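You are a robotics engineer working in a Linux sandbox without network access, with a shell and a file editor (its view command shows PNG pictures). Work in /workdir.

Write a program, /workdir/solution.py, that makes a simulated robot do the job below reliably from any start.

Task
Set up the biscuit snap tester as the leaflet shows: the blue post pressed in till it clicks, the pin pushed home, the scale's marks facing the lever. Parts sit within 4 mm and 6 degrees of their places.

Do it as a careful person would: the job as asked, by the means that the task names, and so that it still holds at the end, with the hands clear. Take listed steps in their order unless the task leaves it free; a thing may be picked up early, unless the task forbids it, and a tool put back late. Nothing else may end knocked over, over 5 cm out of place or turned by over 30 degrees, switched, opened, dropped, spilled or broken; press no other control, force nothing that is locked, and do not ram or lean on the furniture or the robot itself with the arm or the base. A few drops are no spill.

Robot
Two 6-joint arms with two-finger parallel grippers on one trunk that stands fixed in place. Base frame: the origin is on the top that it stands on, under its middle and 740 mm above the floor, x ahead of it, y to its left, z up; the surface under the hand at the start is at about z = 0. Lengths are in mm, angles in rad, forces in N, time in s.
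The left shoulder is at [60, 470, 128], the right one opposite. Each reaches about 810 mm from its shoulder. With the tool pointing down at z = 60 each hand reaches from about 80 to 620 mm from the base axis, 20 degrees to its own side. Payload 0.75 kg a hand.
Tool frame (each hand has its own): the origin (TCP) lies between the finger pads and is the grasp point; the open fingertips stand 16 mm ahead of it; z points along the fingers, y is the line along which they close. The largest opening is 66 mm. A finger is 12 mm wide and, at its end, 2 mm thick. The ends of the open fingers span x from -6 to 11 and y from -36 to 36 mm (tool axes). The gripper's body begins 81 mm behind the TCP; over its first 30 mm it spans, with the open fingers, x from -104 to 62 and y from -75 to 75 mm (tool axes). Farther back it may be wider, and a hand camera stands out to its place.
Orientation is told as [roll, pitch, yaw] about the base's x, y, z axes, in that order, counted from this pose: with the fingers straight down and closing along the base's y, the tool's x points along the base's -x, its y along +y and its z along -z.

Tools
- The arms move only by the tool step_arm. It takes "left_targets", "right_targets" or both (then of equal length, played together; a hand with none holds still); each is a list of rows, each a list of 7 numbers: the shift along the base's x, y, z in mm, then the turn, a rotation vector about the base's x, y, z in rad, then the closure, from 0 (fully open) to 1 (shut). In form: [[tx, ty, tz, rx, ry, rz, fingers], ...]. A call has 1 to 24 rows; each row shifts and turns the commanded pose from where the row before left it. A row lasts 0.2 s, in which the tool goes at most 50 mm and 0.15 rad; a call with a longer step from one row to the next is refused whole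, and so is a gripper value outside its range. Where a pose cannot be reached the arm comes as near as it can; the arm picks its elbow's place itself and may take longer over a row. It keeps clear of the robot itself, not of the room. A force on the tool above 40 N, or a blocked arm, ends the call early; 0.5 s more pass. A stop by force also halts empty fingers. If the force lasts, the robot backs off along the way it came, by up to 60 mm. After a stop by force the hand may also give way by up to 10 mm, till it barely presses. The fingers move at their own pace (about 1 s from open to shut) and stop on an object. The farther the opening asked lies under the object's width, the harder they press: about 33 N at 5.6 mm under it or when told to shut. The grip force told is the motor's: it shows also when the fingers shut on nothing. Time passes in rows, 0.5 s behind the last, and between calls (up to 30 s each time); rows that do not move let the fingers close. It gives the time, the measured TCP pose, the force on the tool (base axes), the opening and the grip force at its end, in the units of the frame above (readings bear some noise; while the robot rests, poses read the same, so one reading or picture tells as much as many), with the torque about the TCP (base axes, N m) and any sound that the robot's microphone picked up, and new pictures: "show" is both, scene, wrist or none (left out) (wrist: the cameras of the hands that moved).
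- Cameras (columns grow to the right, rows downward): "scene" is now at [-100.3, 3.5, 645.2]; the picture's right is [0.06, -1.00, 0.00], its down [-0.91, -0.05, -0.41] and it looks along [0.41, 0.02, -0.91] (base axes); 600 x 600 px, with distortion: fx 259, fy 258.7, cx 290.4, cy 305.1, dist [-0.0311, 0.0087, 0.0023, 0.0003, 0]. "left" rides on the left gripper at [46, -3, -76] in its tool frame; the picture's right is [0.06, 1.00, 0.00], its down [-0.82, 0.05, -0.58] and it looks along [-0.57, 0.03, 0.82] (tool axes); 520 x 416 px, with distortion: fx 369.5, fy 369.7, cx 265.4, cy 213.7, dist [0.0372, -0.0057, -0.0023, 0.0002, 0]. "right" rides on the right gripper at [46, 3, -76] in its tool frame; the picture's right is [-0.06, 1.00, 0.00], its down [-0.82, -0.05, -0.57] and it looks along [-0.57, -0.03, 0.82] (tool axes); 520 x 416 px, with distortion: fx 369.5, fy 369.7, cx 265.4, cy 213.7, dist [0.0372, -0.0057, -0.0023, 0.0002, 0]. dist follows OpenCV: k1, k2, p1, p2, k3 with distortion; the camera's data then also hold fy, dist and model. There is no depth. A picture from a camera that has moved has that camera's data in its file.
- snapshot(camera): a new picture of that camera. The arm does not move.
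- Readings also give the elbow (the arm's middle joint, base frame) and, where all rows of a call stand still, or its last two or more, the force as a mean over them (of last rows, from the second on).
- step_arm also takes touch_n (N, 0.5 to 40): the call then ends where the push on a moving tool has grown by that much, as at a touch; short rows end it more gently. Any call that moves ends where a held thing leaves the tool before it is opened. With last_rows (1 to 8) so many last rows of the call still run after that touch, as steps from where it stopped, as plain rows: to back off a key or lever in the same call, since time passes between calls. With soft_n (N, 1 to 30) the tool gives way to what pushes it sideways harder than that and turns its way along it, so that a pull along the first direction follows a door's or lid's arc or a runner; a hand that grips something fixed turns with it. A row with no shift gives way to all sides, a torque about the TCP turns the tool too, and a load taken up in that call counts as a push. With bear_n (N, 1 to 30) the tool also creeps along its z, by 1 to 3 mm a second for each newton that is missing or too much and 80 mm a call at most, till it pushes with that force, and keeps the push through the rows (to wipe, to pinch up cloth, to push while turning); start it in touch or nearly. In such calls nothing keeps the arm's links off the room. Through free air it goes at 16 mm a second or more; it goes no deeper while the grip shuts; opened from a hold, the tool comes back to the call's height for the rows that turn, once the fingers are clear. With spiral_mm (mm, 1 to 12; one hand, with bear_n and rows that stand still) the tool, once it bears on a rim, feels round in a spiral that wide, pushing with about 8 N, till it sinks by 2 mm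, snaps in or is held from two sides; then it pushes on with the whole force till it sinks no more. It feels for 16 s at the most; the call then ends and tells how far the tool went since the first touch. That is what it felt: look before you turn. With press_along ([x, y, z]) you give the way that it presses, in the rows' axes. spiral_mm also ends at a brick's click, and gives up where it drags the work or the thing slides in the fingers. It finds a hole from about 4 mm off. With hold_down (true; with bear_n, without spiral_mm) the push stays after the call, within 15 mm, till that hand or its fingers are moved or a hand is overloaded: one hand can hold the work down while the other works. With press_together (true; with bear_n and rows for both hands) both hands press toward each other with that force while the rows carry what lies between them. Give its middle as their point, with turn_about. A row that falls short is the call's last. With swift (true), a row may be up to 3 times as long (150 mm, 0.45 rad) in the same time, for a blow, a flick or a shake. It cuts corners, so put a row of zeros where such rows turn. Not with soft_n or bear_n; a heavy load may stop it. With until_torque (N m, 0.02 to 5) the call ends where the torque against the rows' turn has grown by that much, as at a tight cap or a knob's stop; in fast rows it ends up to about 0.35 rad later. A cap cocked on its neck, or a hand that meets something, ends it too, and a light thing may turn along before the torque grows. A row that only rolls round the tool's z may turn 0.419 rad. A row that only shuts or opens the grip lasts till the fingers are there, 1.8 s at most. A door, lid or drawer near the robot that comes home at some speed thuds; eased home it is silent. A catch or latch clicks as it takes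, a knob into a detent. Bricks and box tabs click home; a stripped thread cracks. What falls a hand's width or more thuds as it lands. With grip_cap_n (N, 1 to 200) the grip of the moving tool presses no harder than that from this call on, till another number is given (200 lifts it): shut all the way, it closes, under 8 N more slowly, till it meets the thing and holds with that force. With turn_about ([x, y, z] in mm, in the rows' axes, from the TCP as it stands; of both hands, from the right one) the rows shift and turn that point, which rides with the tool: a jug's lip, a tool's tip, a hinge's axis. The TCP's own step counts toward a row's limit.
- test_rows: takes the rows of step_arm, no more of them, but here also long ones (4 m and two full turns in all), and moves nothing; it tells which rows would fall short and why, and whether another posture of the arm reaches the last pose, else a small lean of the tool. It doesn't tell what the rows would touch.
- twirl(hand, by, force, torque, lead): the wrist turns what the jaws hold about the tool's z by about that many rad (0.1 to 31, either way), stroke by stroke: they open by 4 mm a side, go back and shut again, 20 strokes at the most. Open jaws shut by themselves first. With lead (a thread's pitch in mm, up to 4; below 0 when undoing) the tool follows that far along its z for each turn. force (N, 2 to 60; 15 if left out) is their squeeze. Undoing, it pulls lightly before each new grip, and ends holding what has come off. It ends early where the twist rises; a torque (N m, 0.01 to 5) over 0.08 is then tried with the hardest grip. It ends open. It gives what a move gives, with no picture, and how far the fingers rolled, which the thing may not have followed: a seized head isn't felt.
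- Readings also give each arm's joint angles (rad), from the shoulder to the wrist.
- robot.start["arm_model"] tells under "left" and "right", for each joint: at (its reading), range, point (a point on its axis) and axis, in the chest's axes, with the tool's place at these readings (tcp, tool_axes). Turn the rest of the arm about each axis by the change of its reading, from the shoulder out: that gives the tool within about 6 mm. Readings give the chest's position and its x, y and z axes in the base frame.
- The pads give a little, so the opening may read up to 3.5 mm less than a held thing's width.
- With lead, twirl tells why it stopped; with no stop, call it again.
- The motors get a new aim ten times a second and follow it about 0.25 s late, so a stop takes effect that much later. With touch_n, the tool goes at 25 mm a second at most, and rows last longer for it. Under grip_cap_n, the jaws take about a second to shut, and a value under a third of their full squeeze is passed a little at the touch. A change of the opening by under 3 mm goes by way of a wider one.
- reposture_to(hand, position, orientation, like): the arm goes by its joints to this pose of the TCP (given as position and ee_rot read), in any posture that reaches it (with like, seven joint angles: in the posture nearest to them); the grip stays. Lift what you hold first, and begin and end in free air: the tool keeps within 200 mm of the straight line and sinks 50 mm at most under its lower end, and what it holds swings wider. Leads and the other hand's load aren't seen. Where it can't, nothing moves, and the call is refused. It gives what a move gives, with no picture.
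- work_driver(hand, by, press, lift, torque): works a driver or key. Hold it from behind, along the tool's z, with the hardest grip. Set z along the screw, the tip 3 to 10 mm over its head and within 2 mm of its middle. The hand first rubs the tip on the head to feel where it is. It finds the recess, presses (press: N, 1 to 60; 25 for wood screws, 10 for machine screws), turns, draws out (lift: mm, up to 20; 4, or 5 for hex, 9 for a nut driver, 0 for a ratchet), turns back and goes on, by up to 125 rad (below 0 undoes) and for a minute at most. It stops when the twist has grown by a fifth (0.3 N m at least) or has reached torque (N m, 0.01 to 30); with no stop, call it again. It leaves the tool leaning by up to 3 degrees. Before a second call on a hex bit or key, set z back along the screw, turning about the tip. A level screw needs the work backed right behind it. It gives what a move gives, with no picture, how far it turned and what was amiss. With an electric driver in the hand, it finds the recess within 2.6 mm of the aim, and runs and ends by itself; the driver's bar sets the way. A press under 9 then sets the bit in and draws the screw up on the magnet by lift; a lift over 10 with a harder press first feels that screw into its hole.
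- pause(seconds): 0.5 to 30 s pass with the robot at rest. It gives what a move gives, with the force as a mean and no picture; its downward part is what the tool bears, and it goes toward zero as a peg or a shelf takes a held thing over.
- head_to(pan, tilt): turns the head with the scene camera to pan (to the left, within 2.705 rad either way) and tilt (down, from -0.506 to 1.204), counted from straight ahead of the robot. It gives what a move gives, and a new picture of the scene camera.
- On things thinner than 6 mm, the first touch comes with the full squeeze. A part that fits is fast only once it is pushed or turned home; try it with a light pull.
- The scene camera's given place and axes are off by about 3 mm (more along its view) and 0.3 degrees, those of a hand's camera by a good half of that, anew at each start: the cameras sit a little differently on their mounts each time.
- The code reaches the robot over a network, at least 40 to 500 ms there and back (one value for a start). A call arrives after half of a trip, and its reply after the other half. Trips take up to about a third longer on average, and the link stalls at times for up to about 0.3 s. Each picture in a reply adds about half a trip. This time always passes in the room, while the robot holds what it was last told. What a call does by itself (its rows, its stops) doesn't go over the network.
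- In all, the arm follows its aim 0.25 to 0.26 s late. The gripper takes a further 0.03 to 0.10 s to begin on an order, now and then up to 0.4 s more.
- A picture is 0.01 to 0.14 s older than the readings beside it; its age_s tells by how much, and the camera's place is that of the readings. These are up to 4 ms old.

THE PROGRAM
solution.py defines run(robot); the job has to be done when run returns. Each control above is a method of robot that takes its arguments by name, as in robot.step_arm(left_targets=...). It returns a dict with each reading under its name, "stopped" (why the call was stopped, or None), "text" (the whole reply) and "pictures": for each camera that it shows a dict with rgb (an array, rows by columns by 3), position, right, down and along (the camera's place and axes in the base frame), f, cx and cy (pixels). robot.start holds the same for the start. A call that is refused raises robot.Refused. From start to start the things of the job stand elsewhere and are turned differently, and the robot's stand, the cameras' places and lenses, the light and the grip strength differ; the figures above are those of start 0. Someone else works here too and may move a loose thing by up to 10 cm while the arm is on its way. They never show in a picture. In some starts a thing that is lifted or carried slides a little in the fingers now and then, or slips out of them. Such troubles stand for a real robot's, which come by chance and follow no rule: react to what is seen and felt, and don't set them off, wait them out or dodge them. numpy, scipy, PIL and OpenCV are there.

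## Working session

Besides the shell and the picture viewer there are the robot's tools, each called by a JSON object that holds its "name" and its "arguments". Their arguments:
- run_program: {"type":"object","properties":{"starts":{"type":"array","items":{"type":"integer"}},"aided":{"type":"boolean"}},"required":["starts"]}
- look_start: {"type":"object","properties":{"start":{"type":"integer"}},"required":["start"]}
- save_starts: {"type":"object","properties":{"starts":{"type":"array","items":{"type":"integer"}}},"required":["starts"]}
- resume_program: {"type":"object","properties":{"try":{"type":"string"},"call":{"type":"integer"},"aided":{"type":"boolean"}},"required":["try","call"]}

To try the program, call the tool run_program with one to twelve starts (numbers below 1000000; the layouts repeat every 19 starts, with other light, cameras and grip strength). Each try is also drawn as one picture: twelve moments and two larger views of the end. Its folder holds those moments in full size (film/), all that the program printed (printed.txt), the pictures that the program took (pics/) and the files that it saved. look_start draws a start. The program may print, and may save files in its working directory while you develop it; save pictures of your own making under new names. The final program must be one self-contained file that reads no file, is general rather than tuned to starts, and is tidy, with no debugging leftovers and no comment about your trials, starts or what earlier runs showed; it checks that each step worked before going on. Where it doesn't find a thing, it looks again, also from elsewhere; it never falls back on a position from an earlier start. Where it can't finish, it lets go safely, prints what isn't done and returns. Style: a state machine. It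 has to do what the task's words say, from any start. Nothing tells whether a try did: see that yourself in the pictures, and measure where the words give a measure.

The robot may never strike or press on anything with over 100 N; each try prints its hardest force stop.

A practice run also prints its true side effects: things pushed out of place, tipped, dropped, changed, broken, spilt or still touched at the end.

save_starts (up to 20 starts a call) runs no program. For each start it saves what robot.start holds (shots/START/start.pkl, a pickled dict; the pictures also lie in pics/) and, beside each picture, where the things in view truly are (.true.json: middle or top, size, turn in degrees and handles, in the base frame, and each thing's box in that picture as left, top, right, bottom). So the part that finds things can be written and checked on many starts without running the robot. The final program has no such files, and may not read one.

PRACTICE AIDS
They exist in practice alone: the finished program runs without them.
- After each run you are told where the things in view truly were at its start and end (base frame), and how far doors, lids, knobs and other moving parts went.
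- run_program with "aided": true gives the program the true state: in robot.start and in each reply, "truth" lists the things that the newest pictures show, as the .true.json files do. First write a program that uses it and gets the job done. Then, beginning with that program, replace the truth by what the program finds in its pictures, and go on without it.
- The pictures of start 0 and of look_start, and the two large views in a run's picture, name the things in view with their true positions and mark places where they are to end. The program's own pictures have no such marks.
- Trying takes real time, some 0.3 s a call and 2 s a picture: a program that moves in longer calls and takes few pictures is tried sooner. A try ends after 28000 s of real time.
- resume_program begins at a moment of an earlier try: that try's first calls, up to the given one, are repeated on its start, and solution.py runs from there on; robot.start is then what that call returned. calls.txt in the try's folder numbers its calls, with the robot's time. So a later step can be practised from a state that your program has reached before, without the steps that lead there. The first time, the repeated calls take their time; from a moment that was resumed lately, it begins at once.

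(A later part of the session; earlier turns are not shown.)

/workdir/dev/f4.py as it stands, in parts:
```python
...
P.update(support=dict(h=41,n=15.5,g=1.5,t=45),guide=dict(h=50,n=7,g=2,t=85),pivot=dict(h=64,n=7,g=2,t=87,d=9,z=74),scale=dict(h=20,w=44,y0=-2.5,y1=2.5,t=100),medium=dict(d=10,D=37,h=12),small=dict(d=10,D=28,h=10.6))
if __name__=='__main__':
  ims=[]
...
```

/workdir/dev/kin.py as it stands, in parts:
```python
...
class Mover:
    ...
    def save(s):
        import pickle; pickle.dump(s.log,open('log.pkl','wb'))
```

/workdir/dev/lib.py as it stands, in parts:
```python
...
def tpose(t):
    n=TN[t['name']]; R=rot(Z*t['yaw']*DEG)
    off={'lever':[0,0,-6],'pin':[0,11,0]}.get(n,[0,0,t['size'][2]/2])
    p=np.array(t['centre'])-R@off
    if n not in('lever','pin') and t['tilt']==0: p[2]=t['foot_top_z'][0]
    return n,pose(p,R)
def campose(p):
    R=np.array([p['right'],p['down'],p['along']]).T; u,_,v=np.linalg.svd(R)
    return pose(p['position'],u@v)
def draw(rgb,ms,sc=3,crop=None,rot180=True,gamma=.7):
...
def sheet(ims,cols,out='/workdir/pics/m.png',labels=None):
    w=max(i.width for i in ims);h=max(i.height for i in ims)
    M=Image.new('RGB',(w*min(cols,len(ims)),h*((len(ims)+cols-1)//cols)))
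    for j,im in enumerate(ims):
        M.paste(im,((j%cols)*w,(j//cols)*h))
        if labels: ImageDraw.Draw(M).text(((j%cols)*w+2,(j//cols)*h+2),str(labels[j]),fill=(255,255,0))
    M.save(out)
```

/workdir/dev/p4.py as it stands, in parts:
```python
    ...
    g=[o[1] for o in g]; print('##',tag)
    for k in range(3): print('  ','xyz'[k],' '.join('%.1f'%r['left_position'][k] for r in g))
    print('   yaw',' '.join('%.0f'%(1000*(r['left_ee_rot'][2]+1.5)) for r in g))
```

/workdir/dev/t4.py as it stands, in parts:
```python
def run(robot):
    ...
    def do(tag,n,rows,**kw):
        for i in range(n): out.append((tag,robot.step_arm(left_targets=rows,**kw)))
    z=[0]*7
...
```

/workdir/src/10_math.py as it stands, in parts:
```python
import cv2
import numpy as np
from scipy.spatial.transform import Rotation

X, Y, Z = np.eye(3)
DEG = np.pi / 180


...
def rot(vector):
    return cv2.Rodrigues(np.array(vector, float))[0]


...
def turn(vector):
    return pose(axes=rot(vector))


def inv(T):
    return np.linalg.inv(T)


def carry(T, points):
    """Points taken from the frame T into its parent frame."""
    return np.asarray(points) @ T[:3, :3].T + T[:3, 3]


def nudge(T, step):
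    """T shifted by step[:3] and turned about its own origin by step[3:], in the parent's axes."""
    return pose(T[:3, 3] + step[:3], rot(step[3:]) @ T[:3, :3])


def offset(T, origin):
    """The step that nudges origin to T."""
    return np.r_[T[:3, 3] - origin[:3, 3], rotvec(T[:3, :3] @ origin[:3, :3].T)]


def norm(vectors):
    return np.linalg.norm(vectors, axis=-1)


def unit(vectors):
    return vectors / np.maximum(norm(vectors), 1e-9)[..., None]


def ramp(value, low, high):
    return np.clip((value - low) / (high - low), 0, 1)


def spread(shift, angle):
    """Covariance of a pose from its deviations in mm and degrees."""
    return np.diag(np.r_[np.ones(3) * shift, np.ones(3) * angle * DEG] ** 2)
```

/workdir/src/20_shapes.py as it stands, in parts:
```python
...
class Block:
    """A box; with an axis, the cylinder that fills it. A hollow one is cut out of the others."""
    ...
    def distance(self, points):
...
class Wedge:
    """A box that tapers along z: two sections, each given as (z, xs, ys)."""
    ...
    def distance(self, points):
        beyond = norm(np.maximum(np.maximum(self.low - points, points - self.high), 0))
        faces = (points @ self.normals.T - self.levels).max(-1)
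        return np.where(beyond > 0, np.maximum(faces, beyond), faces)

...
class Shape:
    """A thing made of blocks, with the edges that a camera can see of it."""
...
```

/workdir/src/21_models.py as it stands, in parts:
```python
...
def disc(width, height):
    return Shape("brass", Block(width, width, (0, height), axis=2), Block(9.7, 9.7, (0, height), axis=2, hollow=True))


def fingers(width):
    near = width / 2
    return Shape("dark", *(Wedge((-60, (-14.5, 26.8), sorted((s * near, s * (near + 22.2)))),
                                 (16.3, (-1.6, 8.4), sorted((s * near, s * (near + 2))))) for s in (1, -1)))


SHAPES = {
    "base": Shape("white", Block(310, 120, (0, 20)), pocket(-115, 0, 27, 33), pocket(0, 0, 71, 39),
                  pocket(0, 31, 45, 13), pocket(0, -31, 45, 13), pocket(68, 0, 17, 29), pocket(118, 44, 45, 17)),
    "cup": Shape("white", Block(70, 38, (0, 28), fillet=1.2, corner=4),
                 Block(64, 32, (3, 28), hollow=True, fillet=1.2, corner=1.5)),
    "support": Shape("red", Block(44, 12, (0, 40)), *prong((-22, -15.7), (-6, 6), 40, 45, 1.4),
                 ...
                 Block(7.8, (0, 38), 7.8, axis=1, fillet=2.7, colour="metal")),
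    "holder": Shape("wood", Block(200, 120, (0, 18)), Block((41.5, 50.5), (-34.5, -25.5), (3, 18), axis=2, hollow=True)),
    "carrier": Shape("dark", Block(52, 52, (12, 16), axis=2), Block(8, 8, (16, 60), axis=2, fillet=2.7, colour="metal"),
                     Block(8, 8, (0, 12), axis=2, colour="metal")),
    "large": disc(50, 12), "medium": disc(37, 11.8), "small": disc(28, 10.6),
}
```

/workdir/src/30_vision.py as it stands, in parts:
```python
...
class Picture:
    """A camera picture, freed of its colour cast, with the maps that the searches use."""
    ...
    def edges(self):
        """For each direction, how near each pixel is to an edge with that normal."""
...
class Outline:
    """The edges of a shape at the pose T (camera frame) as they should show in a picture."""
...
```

```bash
cd /workdir; python3 - <<'E'
import re
s=open('src/10_math.py').read()
s=s.replace('''import cv2
import numpy as np
from scipy.spatial.transform import Rotation

X, Y, Z = np.eye(3)
DEG = np.pi / 180
''','''"""Sets up the biscuit snap tester, part by part, in the leaflet's order.

Edge models of the parts are laid onto the camera pictures. One Kalman filter holds where the things are and how far
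the arms' readings are off. The state machine at the end (Job) fetches, seats and checks each part.
"""
from dataclasses import dataclass
from enum import Enum, auto
from functools import cache
from itertools import product

import cv2
import numpy as np
from scipy.spatial.transform import Rotation

X, Y, Z = np.eye(3)
DEG = np.pi / 180
DOWN = np.diag([-1.0, 1.0, -1.0])
''')
s=s.replace('''def inv(T):''','''def skew(vector):
    return np.cross(np.eye(3), vector)


def inv(T):''')
open('src/10_math.py','w').write(s)
s=open('src/21_models.py').read()
s=s.replace('''def fingers(width):''','''@cache
def fingers(width):''')
s=s.replace('''    "holder": Shape("wood", Block(200, 120, (0, 18)), Block((41.5, 50.5), (-34.5, -25.5), (3, 18), axis=2, hollow=True)),
''','''    "holder": Shape("wood", Block(200, 120, (0, 18)), Block((41.5, 50.5), (-34.5, -25.5), (3, 18), axis=2, hollow=True),
                    Block((-81, -67), (21, 49), (18, 34)), Block((67, 81), (21, 49), (18, 34)),
                    Block((-75, -55), (-38, -8), (18, 30))),
''')
s=s.replace('''"small": disc(28, 10.6),
''','''"small": disc(28, 10.6),
    "leaflet": Shape("white", Wedge((0, (-210, 210), (-97, 97)), (265, (-210, 210), (-10, 40)))),
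    "mast": Shape("metal", Block(112, 112, (0, 65), axis=2),
                  Wedge((65, (-45, 40), (-40, 40)), (700, (-140, -60), (-40, 40)))),
    "stand": Shape("dark", Block((-200, 40), 204, (0, 20)), Block(210, 210, (0, 20), axis=2),
                   Block(150, 150, (20, 80), axis=2), Block(110, 110, (80, 160), axis=2)),
''')
open('src/21_models.py','w').write(s)
E
cat > src/15_kinematics.py <<'E'
# ---------------------------------------------------------------- arm geometry

class Chain:
    """An arm's six joints: waist, shoulder, elbow, forearm roll, wrist pitch, wrist roll."""

    CRANK, UPPER, FORE, HAND, REACH = 59.5, 300.0, 300.0, 200.0, 595.0
    AXES = (Z, Y, Y, Z, Y, Z)
    LOW = np.array([-2.2, -1.6, 0.1, -2.2, 0.25, -2.9])
    HIGH = np.array([2.2, 1.17, 2.9, 2.2, 2.12, 2.9])

    def __init__(self, shoulder):
        self.shoulder = np.array(shoulder, float)
        self.links = [pose(shift) for shift in
                      (self.shoulder, 0 * Z, (self.CRANK, 0, self.UPPER), self.FORE * Z, 0 * Z, 0 * Z, self.HAND * Z)]

    def frames(self, q, links):
        """The frame behind each joint, then the tool's."""
        frames = [np.eye(4)]
        for link, axis, angle in zip(links, self.AXES, q):
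            frames.append(frames[-1] @ link @ turn(axis * angle))
        return frames[1:] + [frames[-1] @ links[-1]]

    def tool(self, q):
        return self.frames(q, self.links)[-1]

    def wrist(self, T):
        return T[..., :3, 3] - self.HAND * T[..., :3, 2] - self.shoulder

    def joints(self, T):
        """Joint angles for one tool pose or an array of them."""
        x, y, z = np.moveaxis(self.wrist(T), -1, 0)
        upper, crank = np.hypot(self.CRANK, self.UPPER), np.arctan2(self.CRANK, self.UPPER)
        bend = np.arccos(np.clip((x * x + y * y + z * z - upper ** 2 - self.FORE ** 2) / (2 * upper * self.FORE), -1, 1))
        rise = np.arctan2(np.hypot(x, y), z) - np.arctan2(self.FORE * np.sin(bend), upper + self.FORE * np.cos(bend))
        waist, slope = np.arctan2(y, x), rise + bend
        across = np.stack([-np.sin(waist), np.cos(waist), 0 * waist], -1)
        along = np.stack([np.cos(waist) * np.sin(slope), np.sin(waist) * np.sin(slope), np.cos(slope)], -1)
        M = np.stack([np.cross(across, along), across, along], -2) @ T[..., :3, :3]
        return np.stack([waist, rise - crank, bend + crank, np.arctan2(M[..., 1, 2], M[..., 0, 2]),
                         np.arccos(np.clip(M[..., 2, 2], -1, 1)), np.arctan2(M[..., 2, 1], -M[..., 2, 0])], -1)

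    def strain(self, T):
        """A cost that grows near the ends of the arm's reach and is infinite beyond them."""
        q, reach = self.joints(T), norm(self.wrist(T))
        room = np.minimum(q - self.LOW, self.HIGH - q).min(-1)
        cost = 2 * ramp(reach, 540, self.REACH) ** 2 + ramp(reach, 260, 180) + ramp(room, 0.2, 0)
        return np.where((room > 0) & (reach < self.REACH), cost, np.inf)

    def nearest(self, T):
        """Joint angles that come as near to a tool pose as the arm can."""
        wrist = self.wrist(T)
        beyond = unit(wrist) * max(norm(wrist) - self.REACH - 4, 0)
        return np.clip(self.joints(pose(-beyond) @ T), self.LOW - self.SPARE, self.HIGH + self.SPARE)


E
sed -i 's/^    HIGH = np.array(\[2.2, 1.17, 2.9, 2.2, 2.12, 2.9\])/&\n    SPARE = np.array([0.1, 0.03, 0.1, 0.1, 0.06, 0.13])/' src/15_kinematics.py
cat > src/40_belief.py <<'E'
# ---------------------------------------------------------------- what is known

class Belief:
    """The poses of a tree of named frames, with one joint covariance. The frame None is the robot's base frame."""

    def __init__(self):
        self.parent, self.local, self.drive, self.rows = {}, {}, {}, {}
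        self.cov = np.zeros((0, 0))

    def put(self, name, parent, T, cov):
        """Sets a frame anew, forgetting what was known of it."""
        if name not in self.rows:
            self.rows[name] = slice(len(self.cov), len(self.cov) + 6)
            self.cov = np.pad(self.cov, (0, 6))
        rows = self.rows[name]
        self.cov[rows], self.cov[:, rows] = 0, 0
        self.cov[rows, rows] = cov
        self.parent[name], self.local[name], self.drive[name] = parent, T, np.eye(4)

    def pose(self, name, frame=None):
        if frame is not None:
            return inv(self.pose(frame)) @ self.pose(name)
        return np.eye(4) if name is None else self.pose(self.parent[name]) @ self.local[name] @ self.drive[name]

    def slopes(self, name, frame):
        """How the pose of one frame in another changes with the errors of all frames."""
        H = np.zeros((6, len(self.cov)))
        point, back = self.pose(name)[:3, 3], self.pose(frame)[:3, :3].T
        for node, sign in ((name, 1), (frame, -1)):
            while node is not None:
                above = self.pose(self.parent[node])
                R, arm = back @ above[:3, :3], back @ ((above @ self.local[node])[:3, 3] - point)
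                H[:, self.rows[node]] += sign * np.block([[R, skew(arm) @ R], [0 * R, R]])
                node = self.parent[node]
        return H

    def doubt(self, name, frame):
        H = self.slopes(name, frame)
        return H @ self.cov @ H.T

    def loosen(self, name, cov):
        self.cov[self.rows[name], self.rows[name]] += cov

    def fade(self, name, keep, cov):
        """Lets a passing error die away toward zero, with cov as its usual size."""
        rows = self.rows[name]
        self.local[name] = nudge(np.eye(4), keep * offset(self.local[name], np.eye(4)))
        self.cov[rows] *= keep
        self.cov[:, rows] *= keep
        self.loosen(name, (1 - keep ** 2) * cov)

    def attach(self, name, parent):
        """Lets a frame ride on another from now on."""
        change = np.eye(len(self.cov))
        change[self.rows[name]] = self.slopes(name, parent)
        self.cov = change @ self.cov @ change.T
        self.local[name], self.parent[name] = self.pose(name, parent), parent

    def fuse(self, name, frame, seen, information, pull=0):
        """Takes in a measurement of one frame's pose in another."""
        start, step = dict(self.local), np.zeros(len(self.cov))
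        for _ in range(3):
            H = self.slopes(name, frame)
            gain = self.cov @ H.T @ np.linalg.inv(np.eye(6) + information @ H @ self.cov @ H.T)
            step = gain @ (pull + information @ (offset(seen, self.pose(name, frame)) + H @ step))
            self.local = {node: nudge(start[node], step[rows]) for node, rows in self.rows.items()}
        self.cov = self.cov - gain @ information @ H @ self.cov
        self.cov = (self.cov + self.cov.T) / 2


E
cat > src/22_parts.py <<'E'
# ---------------------------------------------------------------- how the parts are held and where they go

PAD_X, TIP_Z = 3.4, 16.3  # the fingers' middle line and their ends in the tool frame
LEANS = (-45, -35, -25, -15, -5, 5, 12, 19, 26, 33, 39, 45)


@dataclass
class Hold:
    """A way to hold a part: the tool's pose in the part's frame, the width gripped, and how poor a hold it is."""

    T: np.ndarray
    width: float
    cost: float


def holds(width, point, depths, yaws=(0,), back=0.0, cost=0.0):
    """Holds whose fingers pass through a point, at every lean; a lean above zero lowers the camera."""
    return [Hold(pose(point, rot(Z * yaw * DEG) @ DOWN) @ pose(back * X, rot(-Y * lean * DEG))
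                 @ pose((-PAD_X, 0, depth - TIP_Z)), width, cost + 0.08 * (max(depths) - depth))
            for yaw, lean, depth in product(yaws, LEANS, depths)]


def spins(axis, count):
    return np.array([turn(axis * 2 * np.pi * k / count) for k in range(count)])


@dataclass
class Kind:
    """A kind of part: the turns that leave it the same, and its holds."""

    twins: np.ndarray
    holds: list


KINDS = {
    "cup": Kind(spins(Z, 2), holds(38, (0, 0, 23), (6, 4), back=14)),
    "support": Kind(spins(Z, 2), holds(12, (0, 0, 35), (5,), back=6) + holds(44, (0, 0, 32), (10,), (90,), cost=0.4)),
    "guide": Kind(spins(Z, 2), holds(28, (0, 0, 52), (16, 3)) + holds(16, (0, 0, 40), (12,), (90,), cost=0.2)),
    "pivot": Kind(spins(Z, 2), holds(32, (0, 0, 52), (16, 9)) + holds(26, (0, 0, 50), (14,), (90,), cost=0.2)),
    "biscuit": Kind(spins(Z, 2), holds(29, (0, 0, 5.5), (9, 3), (90,))),
    "lever": Kind(spins(Z, 1), holds(12, (-35, 0, 0), (11,), (0, 180))),
    "pin": Kind(spins(Y, 36), holds(18, (0, -10, 0), (5,), (90,))),
    "scale": Kind(spins(Z, 1), holds(6, (0, 0, 68), (16,), (0, 180), back=8)
                  + holds(44, (0, 0, 65), (16,), (90, 270), cost=0.4)),
    "carrier": Kind(spins(Z, 24), holds(8, (0, 0, 38), (14,))),
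    "large": Kind(spins(Z, 24), holds(50, (0, 0, 6), (4.5, 3, 1.5))),
    "medium": Kind(spins(Z, 24), holds(37, (0, 0, 6), (4.5, 3, 1.5))),
    "small": Kind(spins(Z, 24), holds(28, (0, 0, 6), (4.5, 3, 1.5))),
}


@dataclass
class Step:
    """A step of the leaflet: a part, the thing that takes it, its seat there, and its way in from the first touch."""

    part: str
    host: str
    seat: tuple
    depth: float
    way: tuple = (0, 0, -1)


STEPS = (
    Step("cup", "base", (0, 0, 5), 15),
    Step("support 1", "base", (0, 31, 5), 15),
    Step("support 2", "base", (0, -31, 5), 15),
    Step("guide", "base", (68, 0, 5), 15),
    Step("pivot", "base", (-115, 0, 5), 15),
    Step("biscuit", "base", (0, 0, 45), 5),
    Step("lever", "base", (-11.5, 0, 77), 24),
    Step("pin", "pivot", (0, -16, 72), 38, (0, 1, 0)),
    Step("scale", "base", (118, 44, 5), 15),
    Step("carrier", "lever", (129.5, 0, -3), 12),
    Step("large", "carrier", (0, 0, 16), 44),
    Step("medium", "carrier", (0, 0, 28), 32),
    Step("small", "carrier", (0, 0, 39.8), 20.2),
)


def kind_of(name):
    return name.split()[0]


def opening_for(width):
    return min(width + 18, 66)


@cache
def hand_balls(opening):
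    """Balls (x, y, z, radius) in the tool frame that cover the fingers, the gripper, its camera and the wrist."""
    balls = [(*(a + (b - a) * share), 0.7 + 5 * share) for finger in fingers(opening).solids
             for b, a in zip(*finger.corners) for share in (0, 0.1, 0.2, 0.35, 0.5, 0.65, 0.8, 1)]
    balls += [(x, y, -88, 17) for x in (-12, 22) for y in range(-60, 61, 20)]
    balls += [(x, y, z, 17) for x in (-92, -70, -45) for y in (-14, 14) for z in (-93, -120)]
    balls += [(50, y, z, 17) for y in (-10, 10) for z in (-86, -105)]
    return np.array(balls + [(0, 0, z, 45) for z in (-130, -165, -200)])


@cache
def part_balls(kind):
    points = SHAPES[kind].point
    _, first = np.unique(np.round(points / 7), axis=0, return_index=True)
    return np.c_[points[first], np.zeros(len(first))]


E
python3 - <<'E'
import json,sys
sys.path.insert(0,'/workdir/dev')
from lib import *
ims=[]
for s in (0,3,17,12):
    r=pickle.load(open(f'/workdir/shots/{s}/start.pkl','rb')); p=r['pictures']['scene']; pic=Picture(p); C=campose(p)
    T=json.load(open(f'/workdir/shots/{s}/pics/000_scene.true.json'))['things']
    W=[tpose(t)[1] for t in T if t['name']=='leaflet'][0]
    ims.append(draw(p['rgb'],[Outline(pic,SHAPES[n],inv(C)@w,(),800) for n,w in(('leaflet',W),('mast',np.eye(4)),('stand',pose((60,470,0))),('stand',pose((60,-470,0))))],sc=1.4,rot180=False).crop((0,80,840,700)))
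sheet(ims,2)
E
```

```text
(no output)
```

View /workdir/pics/m.png

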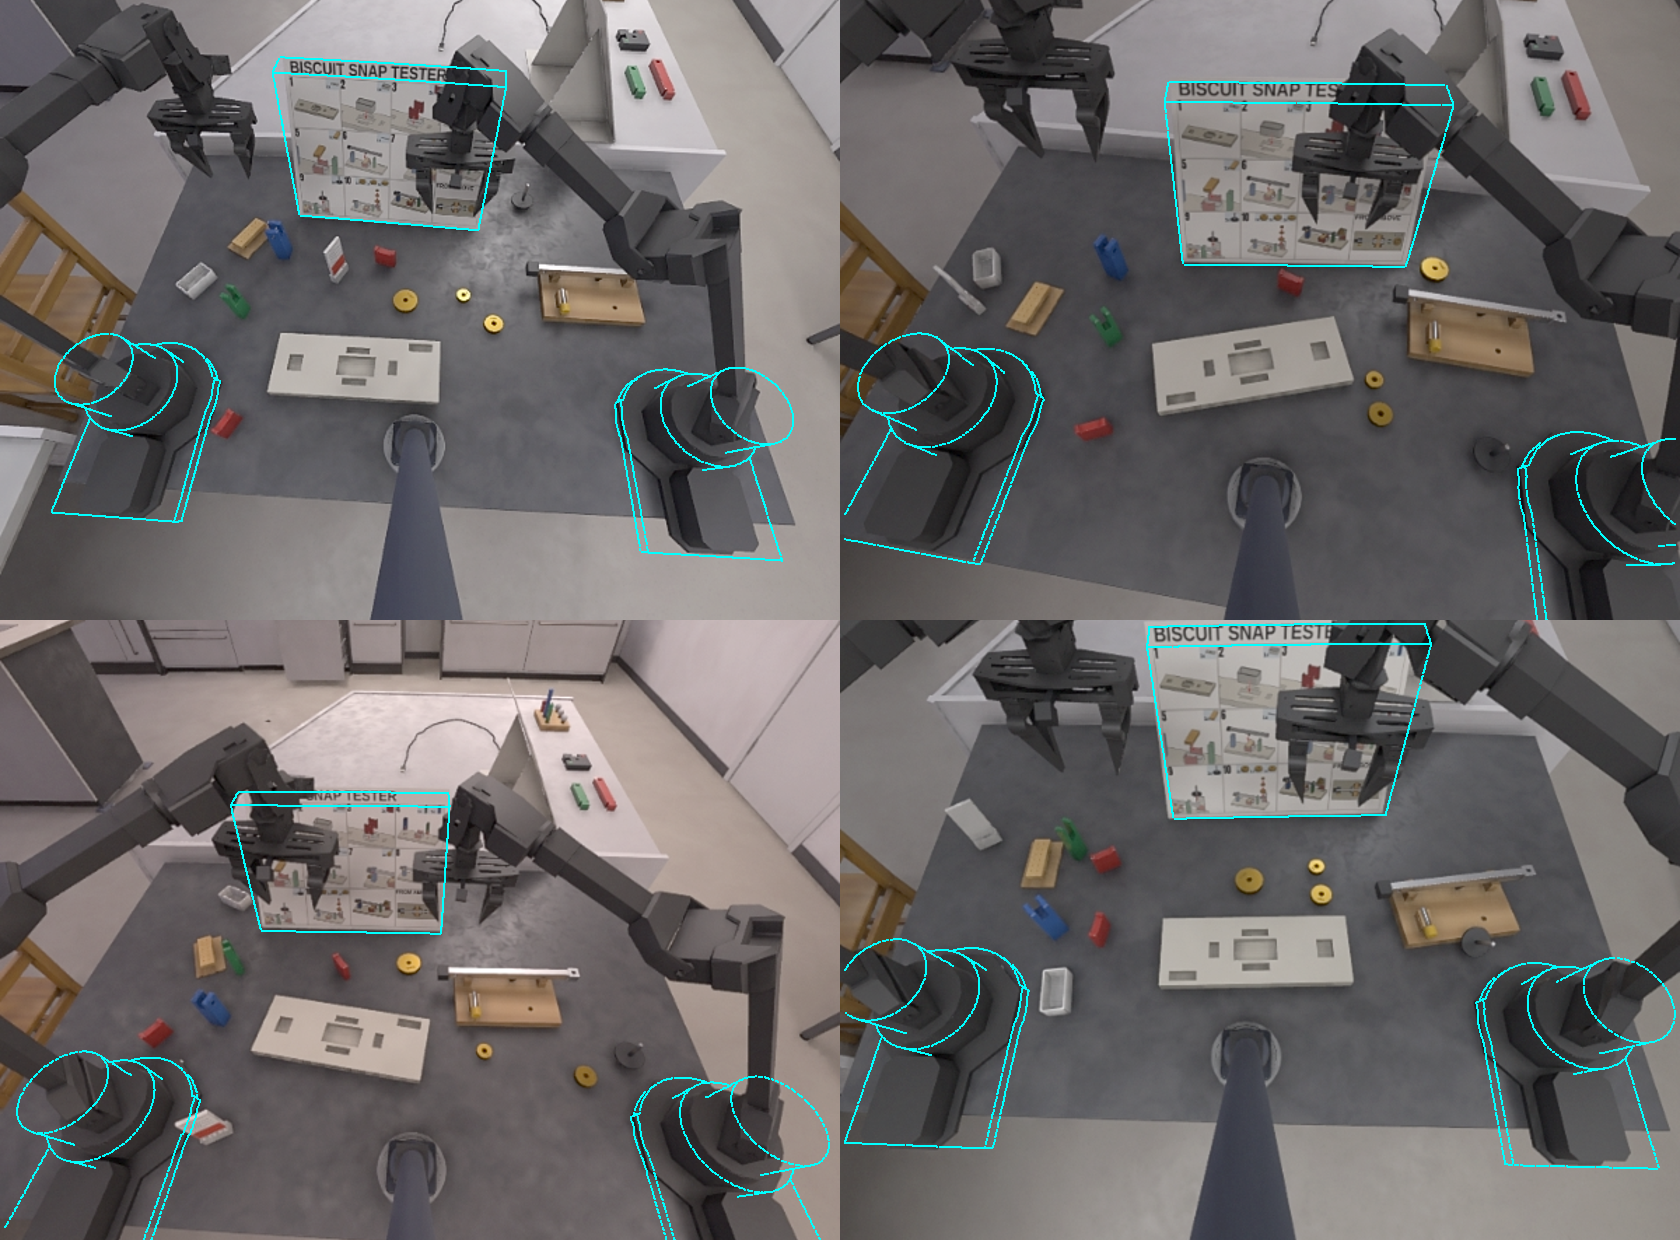

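```bash
cd /workdir; sed -i 's/(265, (-210, 210), (-10, 40))/(265, (-210, 210), (34, 39))/; s/(700, (-140, -60), (-40, 40))/(560, (-125, -50), (-30, 30))/' src/21_models.py
cat > src/45_world.py <<'E'
class World(Belief):
    """The belief, with the shapes of the things in it."""

    ON_TABLE = (1, 1, 0.01, 0.01, 0.01, 1)

    def __init__(self):
        super().__init__()
        self.put("mast", None, np.eye(4), spread(0, 0))

    def things(self, skip=()):
        return [name for name in self.rows if kind_of(name) in SHAPES and name not in skip]

    def stand(self, name, T, shift, angle):
        """Puts a thing on the table, known to within a shift (mm) and a turn (degrees)."""
        self.put(name, None, T, spread((shift, shift, 0.15), (0.1, 0.1, angle)))

    def room(self, poses, balls, skip=(), enough=40.0):
        """For each pose, the least gap between the balls that ride on it and the things, up to enough."""
        poses = np.asarray(poses)
        points = balls[:, :3] @ np.swapaxes(poses[..., :3, :3], -1, -2) + poses[..., None, :3, 3]
        radii = np.broadcast_to(balls[:, 3], points.shape[:-1])
        gaps = np.full(radii.shape, enough)
        for name in self.things(skip):
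            shape, local = SHAPES[kind_of(name)], carry(inv(self.pose(name)), points)
            near = np.maximum(shape.low - local, local - shape.high).max(-1) < gaps + radii
            if near.any():
                gaps[near] = np.minimum(gaps[near], shape.distance(local[near]) - radii[near])
        return gaps.min(-1)


def lowest(poses, balls):
    """For each pose, the height over the table of the balls that ride on it."""
    return (poses[..., 2, :3] @ balls[:, :3].T - balls[:, 3]).min(-1) + poses[..., 2, 3]


E
cat > src/60_plan.py <<'E'
# ---------------------------------------------------------------- which hand, which hold, which way

@dataclass
class Move:
    """One pick and place. The part goes to its seat, or to a spot on the table if it needs another hand or hold."""

    arm: object
    hold: Hold
    spot: np.ndarray
    cost: float


class Planner:
    RELAY = 3.0  # what setting a part down on the way costs

    def __init__(self, world, arms):
        self.world, self.arms = world, arms

    def seat(self, step):
        return self.world.pose(step.host) @ pose(step.seat)

    def costs(self, part, places, choices, fine=False, around=True):
        """What it costs to hold a part at some places, by place, arm, twin and hold."""
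        twins = KINDS[kind_of(part)].twins
        tools = np.asarray(places)[:, None, None] @ twins[:, None] @ np.array([hold.T for hold in choices])
        lean = np.arctan2(-tools[..., 2, 0], -tools[..., 2, 2]) / DEG
        cost = (lean / 45) ** 2 + 8 * tools[..., 2, 1] ** 2 + np.where(tools[..., 2, 2] < -0.6, 0, np.inf)
        if fine:
            cost += 2 * ramp(lean, 10, 45) ** 2 + 8 * ramp(lean, 0, -45) ** 1.5
        cost = np.stack([cost + np.maximum(arm.chain.strain(tools), arm.chain.strain(pose(30 * Z) @ tools))
                         for arm in self.arms], 1)
        for k, hold in enumerate(choices):
            balls, fit = hand_balls(opening_for(hold.width)), np.isfinite(cost[..., k]).any(1)
            poses, crowding = tools[:, :, k][fit], np.zeros(fit.shape)
            body = balls[balls[:, 3] > 10]
            tips, rest = np.where(lowest(poses, balls) > 1.2, 10.0, 0), lowest(poses, body)
            if around:
                tips = np.minimum(tips, self.world.room(poses, balls, [part], 10.0))
                rest = np.minimum(rest, self.world.room(poses, body, [part], 20.0))
            crowding[fit] = np.where((tips > 0.5) & (rest > 3), ramp(tips, 6, 0) ** 2 + 2 * ramp(rest, 20, 3) ** 2, np.inf)
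            cost[..., k] += crowding[:, None]
        return cost

    def spots(self, part):
        """Free places on the table where the part can stand, with a cost for tight ones."""
        kind = kind_of(part)
        headings = np.arange(0, 2 * np.pi / (len(KINDS[kind].twins) if kind != "pin" else 1) - 0.01, 20 * DEG)
        places = np.array([pose((x, y, 0), rot(Z * heading)) @ rest for x, y, heading, rest in
                           product(range(70, 460, 35), range(-350, 351, 35), headings, RESTS[kind][:1])])
        gaps = self.world.room(places, part_balls(kind), [part], 45.0)
        return places[gaps > 22], ramp(gaps[gaps > 22], 45, 22)

    def plan(self, step, arm=None):
        """The next move that brings a part toward its seat, or None."""
        kind = KINDS[kind_of(step.part)]
        extra = np.array([hold.cost for hold in kind.holds])
        picks = self.costs(step.part, [self.world.pose(step.part)], kind.holds)[0] + extra
        if arm:
            picks += np.array([0 if other is arm else 1 for other in self.arms])[:, None, None]
        onward = self.costs(step.part, [self.seat(step)], kind.holds, fine=True)[0].min(1)
        stops = np.full(onward.shape, -1)
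        if (picks + onward[:, None]).min() > self.RELAY + 1:
            spots, tight = self.spots(step.part)
            onward, stops = self.relays(step.part, picks.min(1), onward, spots, tight)
        total = picks + onward[:, None]
        a, twin, k = np.unravel_index(total.argmin(), total.shape)
        if np.isinf(total.min()):
            return None
        hold = Hold(kind.twins[twin] @ kind.holds[k].T, kind.holds[k].width, 0)
        return Move(self.arms[a], hold, spots[stops[a, k]] if stops[a, k] >= 0 else None, total.min())

    def relays(self, part, picks, direct, spots, tight):
        """For each arm and hold, the cost of the way on with up to two stops, and the spot of the first stop."""
        choices = KINDS[kind_of(part)].holds
        extra = np.array([hold.cost for hold in choices])
        there, checked = self.costs(part, spots, choices, around=False).min(2), set()
        while True:
            onward, stops, tables = direct, np.full(direct.shape, -1), []
            for _ in range(2):
                afresh = (there + onward + extra).reshape(len(spots), -1)
                through = there + (afresh.min(1) + tight + self.RELAY)[:, None, None]
                tables.append((stops.ravel(), afresh.argmin(1)))
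                stops = np.where(through.min(0) < direct, through.argmin(0), -1)
                onward = np.minimum(through.min(0), direct)
            first = stops.ravel()[(picks + onward).argmin()]
            later, best = tables[1]
            unchecked = list({first, later[best[first]]} - checked - {-1}) if first >= 0 else []
            if not unchecked:
                return onward, stops
            there[unchecked] = self.costs(part, spots[unchecked], choices).min(2)
            checked.update(unchecked)


E
cat >> src/22_parts.py <<'E'
def resting(kind, *tilts):
    """The poses in which a part lies on the table when tilted by these rotation vectors (degrees)."""
    poses = [turn(np.array(tilt) * DEG) for tilt in tilts]
    return [pose(-Z * carry(T, SHAPES[kind].point)[:, 2].min()) @ T for T in poses]


RESTS = {
    "cup": resting("cup", 0 * X, 90 * X, 90 * Y, 180 * X),
    "support": resting("support", 0 * X, 90 * X, 90 * Y),
    "guide": resting("guide", 0 * X, 90 * Y, 90 * X),
    "pivot": resting("pivot", 0 * X, 90 * Y, 90 * X),
    "biscuit": resting("biscuit", 0 * X),
    "lever": resting("lever", -4.6 * Y),
    "pin": resting("pin", -7.5 * X, 90 * X),
    "scale": resting("scale", 0 * X, 93.6 * X, -93.6 * X),
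    "carrier": resting("carrier", 0 * X, 28.6 * X, 116.6 * X),
    "large": resting("large", 0 * X), "medium": resting("medium", 0 * X), "small": resting("small", 0 * X),
}


E
cat > dev/pl.py <<'E'
from lib import *
import json
class A:
    def __init__(s,side): s.side=side; s.chain=Chain((60,470 if side=='left' else -470,128))
def truth_world(T,w):
    k=0
    for t in T:
        n,W=tpose(t)
        if n=='support': k+=1; n='support %d'%k
        if t['tilt']>80:
            W=turn(Z*t['yaw']*DEG)@RESTS[n][1]; W[:2,3]+=np.array(t['centre'][:2])-carry(W,SHAPES[n].middle)[:2]
        w.stand(n,W,1,1)
if __name__=='__main__':
  for s in (map(int,sys.argv[1:]) if len(sys.argv)>1 else range(19)):
    w=World(); truth_world(json.load(open(f'shots/{s}/pics/000_scene.true.json'))['things'],w)
    arms=[A('left'),A('right')]
    for a in arms: w.put('stand '+a.side,None,pose(a.chain.shoulder*[1,1,0]),spread(0,0))
    P=Planner(w,arms); out=[]; t0=time.time()
    for st in STEPS:
        txt=st.part[:3]+':'
        for i in range(4):
            m=P.plan(st)
            if m is None: txt+='NONE'; break
            T=w.pose(st.part)@m.hold.T; lean=np.arctan2(-T[2,0],-T[2,2])/DEG
            txt+='%s%.0f(%.1f)'%(m.arm.side[0].upper(),lean,m.cost)
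            if m.spot is None: break
            w.stand(st.part,m.spot,1,1); txt+='>[%d,%d]'%tuple(m.spot[:2,3])
        w.put(st.part,st.host,pose(st.seat),spread(1,1))
        if m is None or i or m.cost>1.5: out.append(txt)
    print(s,'%.0fs'%(time.time()-t0),' '.join(out))
E
python3 dev/pl.py
```

```text
0 6s lev:R26(1.8) pin:R-15(3.5)>[385,35]L4(0.1)
1 4s lev:R33(3.9) pin:R12(3.2)>[140,-35]L4(0.1)
2 2s sca:R26(2.5)
3 2s car:R33(2.6) lar:R33(3.0) med:L26(1.9) sma:R33(2.6)
4 2s pin:R12(2.8) sca:L33(4.0)
5 3s sup:L33(4.7)>[105,-140]R5(0.5) piv:L-5(3.0)>[140,0]R5(0.0) bis:L12(1.8) med:R19(2.3)
6 4s lev:R33(3.5) pin:R5(3.1)>[140,-35]L-2(0.1) sca:L26(1.7)
7 7s gui:NONE piv:NONE car:L26(1.9) lar:R-15(4.1)>[105,70]L5(0.1) med:R-5(3.5)>[140,-35]L5(0.3) sma:R5(3.3)>[140,-35]L5(0.2)
8 2s pin:R-5(3.6)
9 5s gui:L26(1.7) lev:R33(2.5) pin:R12(3.2)>[245,35]L-2(0.1) sca:L-5(3.2)>[280,35]R12(0.1)
10 4s lev:R5(3.1)>[350,35]L0(0.0) pin:L12(2.1) car:R-5(3.0)>[315,0]L5(0.0) med:R-15(3.8)>[105,70]L5(0.3)
11 2s 
12 2s 
13 2s gui:L19(1.9) pin:R5(1.9)
14 2s piv:L26(1.6) car:R39(4.0) med:R5(3.5)>[140,-35]L5(0.3)
15 3s gui:L26(1.6) sca:L-5(3.0)>[140,0]R5(0.0)
16 2s pin:R12(2.7)
17 2s lev:R33(3.3)
18 2s pin:R12(1.9) sca:L26(1.6)
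```

```bash
cd /workdir; cat > dev/a.py <<'E'
from pl import *
s=7
T=json.load(open(f'shots/{s}/pics/000_scene.true.json'))['things']
print([t for t in T if t['tilt']])
w=World(); truth_world(T,w)
r=pickle.load(open(f'/workdir/shots/{s}/start.pkl','rb')); p=r['pictures']['scene']; pic=Picture(p); C=campose(p)
draw(p['rgb'],[Outline(pic,SHAPES[n],inv(C)@w.pose(n),(),100) for n in('guide','pivot')],sc=5,rot180=False,crop=(700,500)).save('pics/m.png')
arms=[A('left'),A('right')];P=Planner(w,arms)
print(P.costs('guide',[w.pose('guide')],KINDS['guide'].holds)[0,0])
E
python3 dev/a.py
```

```text
[{'name': 'guide post', 'centre': [139.0, 182.0, 8.0], 'size': [16.0, 28.0, 85.0], 'yaw': -124.0, 'tilt': 90, 'foot_top_z': [0.0, 16.0], 'box': [166, 351, 208, 383]}, {'name': 'pivot post', 'centre': [210.0, 213.0, 13.0], 'size': [26.0, 32.0, 87.0], 'yaw': 51.0, 'tilt': 90, 'foot_top_z': [0.0, 26.0], 'box': [150, 326, 196, 348]}]
[[inf inf inf inf inf inf inf inf inf inf inf inf inf inf inf inf inf inf inf inf inf inf inf inf inf inf inf inf inf inf inf inf inf inf inf inf]
 [inf inf inf inf inf inf inf inf inf inf inf inf inf inf inf inf inf inf inf inf inf inf inf inf inf inf inf inf inf inf inf inf inf inf inf inf]]
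```

View /workdir/pics/m.png

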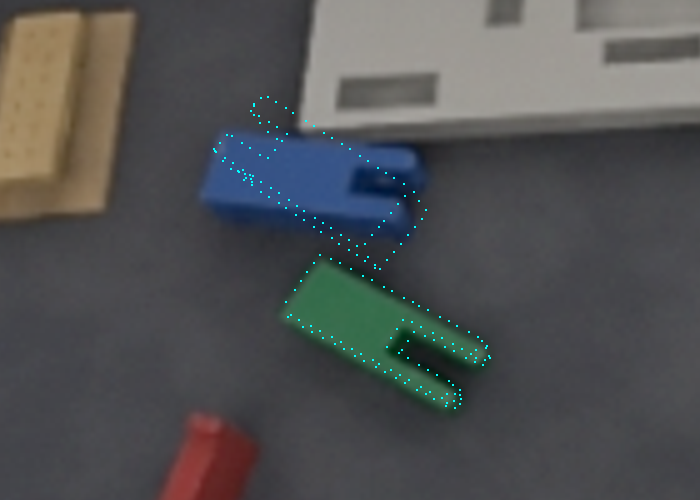

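```bash
cd /workdir; python3 - <<'E'
s=open('src/22_parts.py').read()
s=s.replace('''def opening_for(width):
    return min(width + 18, 66)


''','')
s=s.replace('''holds(28, (0, 0, 52), (16, 3)) + holds(16, (0, 0, 40), (12,), (90,), cost=0.2)),''','''holds(28, (0, 0, 52), (16, 3)) + holds(16, (0, 0, 40), (12,), (90,), cost=0.2)
                  + holds(28, (0, 0, 22), (3,), cost=1.5)),''')
s=s.replace('''holds(32, (0, 0, 52), (16, 9)) + holds(26, (0, 0, 50), (14,), (90,), cost=0.2)),''','''holds(32, (0, 0, 52), (16, 9)) + holds(26, (0, 0, 50), (14,), (90,), cost=0.2)
                  + holds(32, (0, 0, 22), (6,), cost=1.2)),''')
open('src/22_parts.py','w').write(s)
s=open('src/60_plan.py').read()
s=s.replace("hand_balls(opening_for(hold.width))","hand_balls(hold.width + 4)").replace("ramp(tips, 6, 0) ** 2","2 * ramp(tips, 10, 0) ** 2")
open('src/60_plan.py','w').write(s)
s=open('dev/pl.py').read()
s=s.replace("W=turn(Z*t['yaw']*DEG)@RESTS","W=turn(Z*(-97 if n=='pivot' else t['yaw'])*DEG)@RESTS")
open('dev/pl.py','w').write(s)
E
python3 dev/pl.py 7
cat > src/50_arm.py <<'E'
# ---------------------------------------------------------------- moving an arm

class Stopped(Exception):
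    """A move ended early."""


class Arm:
    """An arm with its hand and camera. Its joints stick, so each is ordered past its goal by a lead that is learnt."""

    PLAY = np.array([2.5, 16, 8, 3, 4.5, 2]) / 1000  # the usual lead
    JOLT = np.array([0.7, 1.5, 1.5, 1, 1.2, 1]) / 1000  # the error of a small step
    SLANT = (1.5, 1.0, 1.0, 3.5, 2.0, 3.5)  # degrees by which a joint's reading may be off
    FLEX = spread(0.5, 0.25)  # what posture and load add to that
    SUBSETS = np.array(list(product((False, True), repeat=6))[1:])

    def __init__(self, robot, world, side):
        self.robot, self.world, self.side, self.camera = robot, world, side, side + " camera"
        self.sign = 1 if side == "left" else -1
        self.chain = Chain((60, 470 * self.sign, 128))
        self.nodes = [f"{side} joint {k}" for k in range(6)] + [side + " palm"]
        doubts = [spread(0.2, 0.1 + axis * slant) for axis, slant in zip(Chain.AXES, self.SLANT)] + [spread(1.5, 0.2)]
        for node, parent, link, cov in zip(self.nodes, [None] + self.nodes, self.chain.links, doubts):
            world.put(node, parent, link, cov)
        world.loosen(self.nodes[0], spread(5, 0.3))
        world.put(side, self.nodes[-1], np.eye(4), self.FLEX)
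        world.put("stand " + side, None, pose(self.chain.shoulder * (1, 1, 0)), spread(0, 0))
        self.q = self.order = self.chain.joints(self.read_pose(robot.start))
        self.edges = np.array([-self.PLAY, self.PLAY])
        self.closure, self.load, self.calibrated, self.parked = 0.0, None, False, False
        self.take(robot.start)
        mount = inv(self.read_pose(robot.start)) @ camera_pose(robot.start["pictures"][side])
        world.put(self.camera, side, mount, spread(2, 0.2))

    def read_pose(self, reply):
        axes = Rotation.from_euler("xyz", reply[self.side + "_ee_rot"]).as_matrix()
        return pose(reply[self.side + "_position"], axes @ DOWN)

    def take(self, reply):
        q = self.chain.joints(self.read_pose(reply))
        self.world.fade(self.side, np.exp(-0.01 - 1.5 * norm(q - self.q)), self.FLEX)
        self.q, self.reply, self.width = q, reply, reply[self.side + "_width"]
        for node, axis, angle in zip(self.nodes, Chain.AXES, q):
            self.world.drive[node] = turn(axis * angle)

    @property
    def pose(self):
        return self.world.pose(self.side)

    def frames(self, q):
        """Where the joints and the tool truly are at the joint readings q."""
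        links = [self.world.local[node] for node in self.nodes]
        return self.chain.frames(q, links[:-1] + [links[-1] @ self.world.local[self.side]])

    def solve(self, goal):
        """The joint readings at which the tool truly is at the goal, or nearest to it."""
        q = self.chain.nearest(goal)
        for _ in range(3):
            q = self.chain.nearest(goal @ inv(self.frames(q)[-1]) @ self.chain.tool(q))
        return q

    def jacobian(self, point):
        axes = [(T[:3, :3] @ axis, T[:3, 3]) for T, axis in zip(self.frames(self.q), Chain.AXES)]
        return np.array([np.r_[np.cross(axis, point - origin), axis] for axis, origin in axes]).T

    def balls(self):
        """Balls in the tool frame that cover the hand and its load."""
        balls = hand_balls(round(self.width))
        if self.load:
            extra = part_balls(kind_of(self.load))
            balls = np.r_[balls, np.c_[carry(self.world.pose(self.load, self.side), extra[:, :3]), extra[:, 3]]]
        return balls

    def send(self, orders, pace=1.0, rest=2, **options):
        """Plays joint orders as rows of tool steps."""
        rows, aim = [], self.chain.tool(self.order)
        for order in orders:
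            tools = [self.chain.tool(q) for q in np.linspace(self.order, order, 9)]
            steps = np.array([offset(b, a) for a, b in zip(tools, tools[1:])])
            count = int(8 * max(norm(steps[:, :3]).max() / 42, norm(steps[:, 3:]).max() / 0.135) / pace) + 1
            for q in np.linspace(self.order, order, count + 1)[1:]:
                rows.append([*offset(self.chain.tool(q), aim).tolist(), self.closure])
                aim = self.chain.tool(q)
            self.order = order
        rows += [[0.0] * 6 + [self.closure]] * rest
        for first in range(0, len(rows), 24):
            self.take(self.robot.step_arm(**{self.side + "_targets": rows[first:first + 24]}, **options))
            if self.reply["stopped"]:
                self.order, self.edges = self.q, np.array([-self.PLAY, self.PLAY])
                raise Stopped(self.reply["stopped"])

    def lead(self, step):
        return np.where(step > 1e-4, self.edges[1], np.where(step < -1e-4, self.edges[0], self.edges.mean(0)))

    def follow(self, path, pace=1.0, free=True):
        """Goes through joint readings. In free air, what is left between order and reading renews the leads."""
        path, self.parked = [self.q] + list(path), False
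        orders = []
        for start, end in zip(path, path[1:]):
            ahead = start + self.lead(end - start)
            if np.abs(ahead - (orders[-1] if orders else self.order)).max() > 0.004:
                orders.append(ahead)
            orders.append(ahead + end - start)
        self.send(orders, pace)
        if free:
            self.learn(path[-1] - path[-2], self.q - path[-2], np.ptp(path, axis=0).max() > 0.1)

    def learn(self, wanted, moved, far):
        lead = self.order - self.q
        for j in np.flatnonzero(np.abs(wanted) > 1e-4):
            way, side = np.sign(wanted[j]), int(wanted[j] > 0)
            self.edges[side, j] = lead[j] + (0 if moved[j] * way > 0.0008 else 0.12 * way * self.PLAY[j])
            if far or self.edges[1, j] - self.edges[0, j] < self.PLAY[j]:
                self.edges[1 - side, j] = self.edges[side, j] - 1.7 * way * self.PLAY[j]
        if far:
            drift = 0.3 * self.edges.mean(0)
            self.order, self.edges = self.order - drift, self.edges - drift

    def glide(self, *goals, pace=1.0, free=True):
        """Takes the tool through poses along straight lines."""
        path = []
        for start, goal in zip((self.pose,) + goals, goals):
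            step = offset(goal, start)
            count = int(norm(step[:3]) / 40) + 1
            path += [self.solve(nudge(start, step * (k + 1) / count)) for k in range(count)]
        self.follow(path, pace, free)

    def trim(self, tip, goal, tolerance, tries=6, slant=None):
        """Brings a frame that rides on the tool to a goal, within tolerances (mm, degrees) along the goal's axes.

        Joints that would have to turn back are left still where the others can do their work. With a slant, the
        sideways error counts as it will be after a move along that direction to the goal's level.
        """
        weights = np.kron(np.eye(2), goal[:3, :3].T)
        if slant is not None:
            slant = weights[:3, :3] @ slant
            weights[:2] -= np.outer(slant[:2] / slant[2], weights[2])
        weights /= (np.array(tolerance) * (1, 1, 1, DEG, DEG, DEG))[:, None]
        for left in range(tries, -1, -1):
            T = self.pose @ tip
            error = weights @ offset(goal, T)
            if np.abs(error).max() < 1 or not left:
                return np.abs(error).max()
            J, lead, options = weights @ self.jacobian(T[:3, 3]), self.order - self.q, []
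            for used in self.SUBSETS:
                step = np.zeros(6)
                step[used] = np.linalg.solve(J[:, used].T @ J[:, used] + 30 * np.eye(used.sum()), J[:, used].T @ error)
                step = np.clip(self.q + step, Chain.LOW - Chain.SPARE, Chain.HIGH + Chain.SPARE) - self.q
                jolt = used * np.hypot(self.JOLT, 0.12 * (self.lead(step) - lead))
                options.append((norm(error - J @ step) ** 2 + 0.5 * ((J * jolt) ** 2).sum(), step * used))
            self.follow([self.q + min(options, key=lambda option: option[0])[1]])

    def open(self, width):
        """Opens the fingers with the joints at ease."""
        self.closure = float(np.clip(1 - width / 66, 0, 1))
        self.send([], rest=3)

    def shut(self, force):
        self.closure = 1.0
        self.send([], rest=4, grip_cap_n=force)

    def ease(self):
        self.send([self.q + self.edges.mean(0)], rest=0)

    def gaps(self, path, skip):
        """For joint readings along a path, how near the arm, the hand and its load come to anything."""
        frames = np.array([self.frames(q) for q in path])
        forearm = np.array([(0, 0, z, 35) for z in range(-240, 0, 60)])
        return np.min([self.world.room(frames[:, -1], self.balls(), skip), lowest(frames[:, -1], self.balls()),
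                       self.world.room(frames[:, 3], forearm, skip)], 0)

    def travel(self, goal, margin=24):
        """Goes to a pose in free air: up, across and down, no higher than the things on the way ask for."""
        skip, balls, best = [self.load, "stand " + self.side], self.balls(), None
        for pull, height in sorted(product((0, 70, 150), range(30, 300, 25)), key=sum):
            ends = [pose(max(height - lowest(T, balls), 0) * Z) @ T for T in (self.pose, goal)]
            inward = [unit(self.chain.wrist(T) * (1, 1, 0)) * np.clip(norm(self.chain.wrist(T)[:2]) - 230, 0, pull)
                      for T in ends]
            corners = [self.q] + [self.solve(pose(-way) @ T) for T, way in zip(ends, inward)] + [self.solve(goal)]
            path = np.concatenate([np.linspace(a, b, int(np.abs(b - a).max() / 0.06) + 2)
                                   for a, b in zip(corners, corners[1:])])
            gaps = self.gaps(path, skip)
            gone = np.cumsum(np.r_[0, norm(np.diff([self.chain.tool(q)[:3, 3] for q in path], axis=0))])
            asked = np.minimum(margin, np.minimum(gaps[0] + 0.25 * gone, gaps[-1] + 0.25 * (gone[-1] - gone)) - 4)
            if best is None or (gaps - asked).min() > best[0] + 1:
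                best = (gaps - asked).min(), corners
            if best[0] >= -1:
                break
        corners = best[1]
        self.follow([b for a, b, c in zip(corners, corners[1:], corners[2:]) if min(norm(b - a), norm(c - b)) > 0.02]
                    + corners[-1:])

    def park(self):
        if not self.parked:
            self.travel(pose((280, 490 * self.sign, 250), DOWN))
            self.parked = True


E
cat >> src/30_vision.py <<'E'
def camera_pose(data):
    left, _, right = np.linalg.svd(np.array([data["right"], data["down"], data["along"]]).T)
    return pose(data["position"], left @ right)


E
grep -n "snapshot" runs/*/calls.txt | head -3; head -c 600 runs/005_start17/calls.txt; ls runs/005_start17/pics | head -5
```

```text
7 8s gui:NONE piv:NONE pin:R12(1.6) car:L26(1.9) lar:R-15(5.0)>[105,70]L5(1.1) med:R-5(4.3)>[140,-35]L5(1.1) sma:R5(4.3)>[140,-35]L5(1.1)
1 2.6 s step_arm
2 5.8 s step_arm
3 6.8 s step_arm
4 7.8 s step_arm
5 8.9 s step_arm
6 9.9 s step_arm
7 10.9 s step_arm
8 12.4 s step_arm
9 13.5 s step_arm
10 14.8 s step_arm
11 16.0 s step_arm
12 17.2 s step_arm
13 18.5 s step_arm
14 19.9 s step_arm
15 21.0 s step_arm
16 22.3 s step_arm
17 23.6 s step_arm
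18 24.8 s step_arm
19 26.1 s step_arm
20 27.6 s step_arm
21 28.9 s step_arm
22 31.3 s step_arm
23 33.7 s step_arm
24 36.1 s step_arm
25 38.7 s step_arm
26 40.1 s step_arm
27 41.2 s step_arm
28 42.3 s step_arm
29 43.3 s step_arm
30 44.3 s step_arm
31 45.4 s step_arm
32 46.8 s step_arm
33 47.9000_left.json
000_left.png
000_right.json
000_right.png
000_scene.json
```

```bash
cd /workdir; cat > dev/a.py <<'E'
from pl import *
s=7
T=json.load(open(f'shots/{s}/pics/000_scene.true.json'))['things']
w=World(); truth_world(T,w)
arms=[A('left'),A('right')];P=Planner(w,arms)
for n in('guide','pivot'):
  for tw in KINDS[n].twins:
    for k,h in enumerate(KINDS[n].holds):
        T=w.pose(n)@tw@h.T
        if T[2,2]<-.6: b=hand_balls(h.width+4); print(n,k,T[2,:3],arms[0].chain.joints(T),lowest(T,b),w.room(T,b,[n]))
E
python3 dev/a.py
```

```text
guide 20 [ 0.78  0.   -0.63] [-1.6   0.59  1.77  0.43  1.59  0.38] -24.424132238045193 -27.762062758509146
guide 21 [ 0.78  0.   -0.63] [-1.62  0.59  1.73  0.42  1.63  0.39] -16.24296715439731 -31.856913607256047
guide 22 [ 0.71  0.   -0.71] [-1.59  0.52  1.82  0.4   1.5   0.4 ] -10.484924240491761 -17.359531273407327
guide 23 [ 0.71  0.   -0.71] [-1.6   0.52  1.79  0.39  1.54  0.41] -1.2925360850666472 -20.772551317538657
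guide 46 [ 0.78  0.   -0.63] [-1.58  0.53  1.85  0.44  1.56  0.39] -16.24296715439731 -15.351721457267956
guide 47 [ 0.71  0.   -0.71] [-1.56  0.46  1.9   0.42  1.48  0.41] -1.2925360850666472 -4.267359167550552
guide 0 [-0.71  0.   -0.71] [-1.58  0.5   1.84  0.4   1.5  -2.74] -7.549242404917493 -13.853980203191668
guide 1 [-0.71  0.   -0.71] [-1.59  0.5   1.8   0.39  1.54 -2.73] 1.6431457505076246 -17.267000247322997
guide 36 [-0.71  0.   -0.71] [-1.55  0.44  1.91  0.42  1.48 -2.72] 1.643145750507621 0.2405371945851016
pivot 20 [ 0.78  0.   -0.63] [-1.27  0.61  1.7   0.32  1.67  0.31] -19.424132238045196 -5.158874596928421
pivot 21 [ 0.78  0.   -0.63] [-1.28  0.61  1.68  0.32  1.69  0.31] -15.018889500696332 -2.686419550014347
pivot 22 [ 0.71  0.   -0.71] [-1.26  0.55  1.76  0.3   1.57  0.32] -5.484924240491763 -3.066568171963479
pivot 23 [ 0.71  0.   -0.71] [-1.26  0.55  1.74  0.3   1.59  0.32] -0.5351767721859311 -2.7212912426505342
pivot 46 [ 0.78  0.   -0.63] [-1.25  0.55  1.8   0.34  1.63  0.31] -13.130928327546822 -3.814465126576196
pivot 47 [ 0.71  0.   -0.71] [-1.24  0.48  1.85  0.32  1.54  0.32] 1.5861435713737109 -1.553362743582494
pivot 0 [-0.71  0.   -0.71] [-1.25  0.52  1.78  0.3   1.57 -2.82] -2.5492424049174964 -4.578501089566953
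pivot 1 [-0.71  0.   -0.71] [-1.26  0.52  1.76  0.3   1.6  -2.82] 2.400505063388337 -2.6263400870895
pivot 36 [-0.71  0.   -0.71] [-1.23  0.46  1.87  0.32  1.54 -2.81] 4.5218254069479755 -2.898655672306643
```

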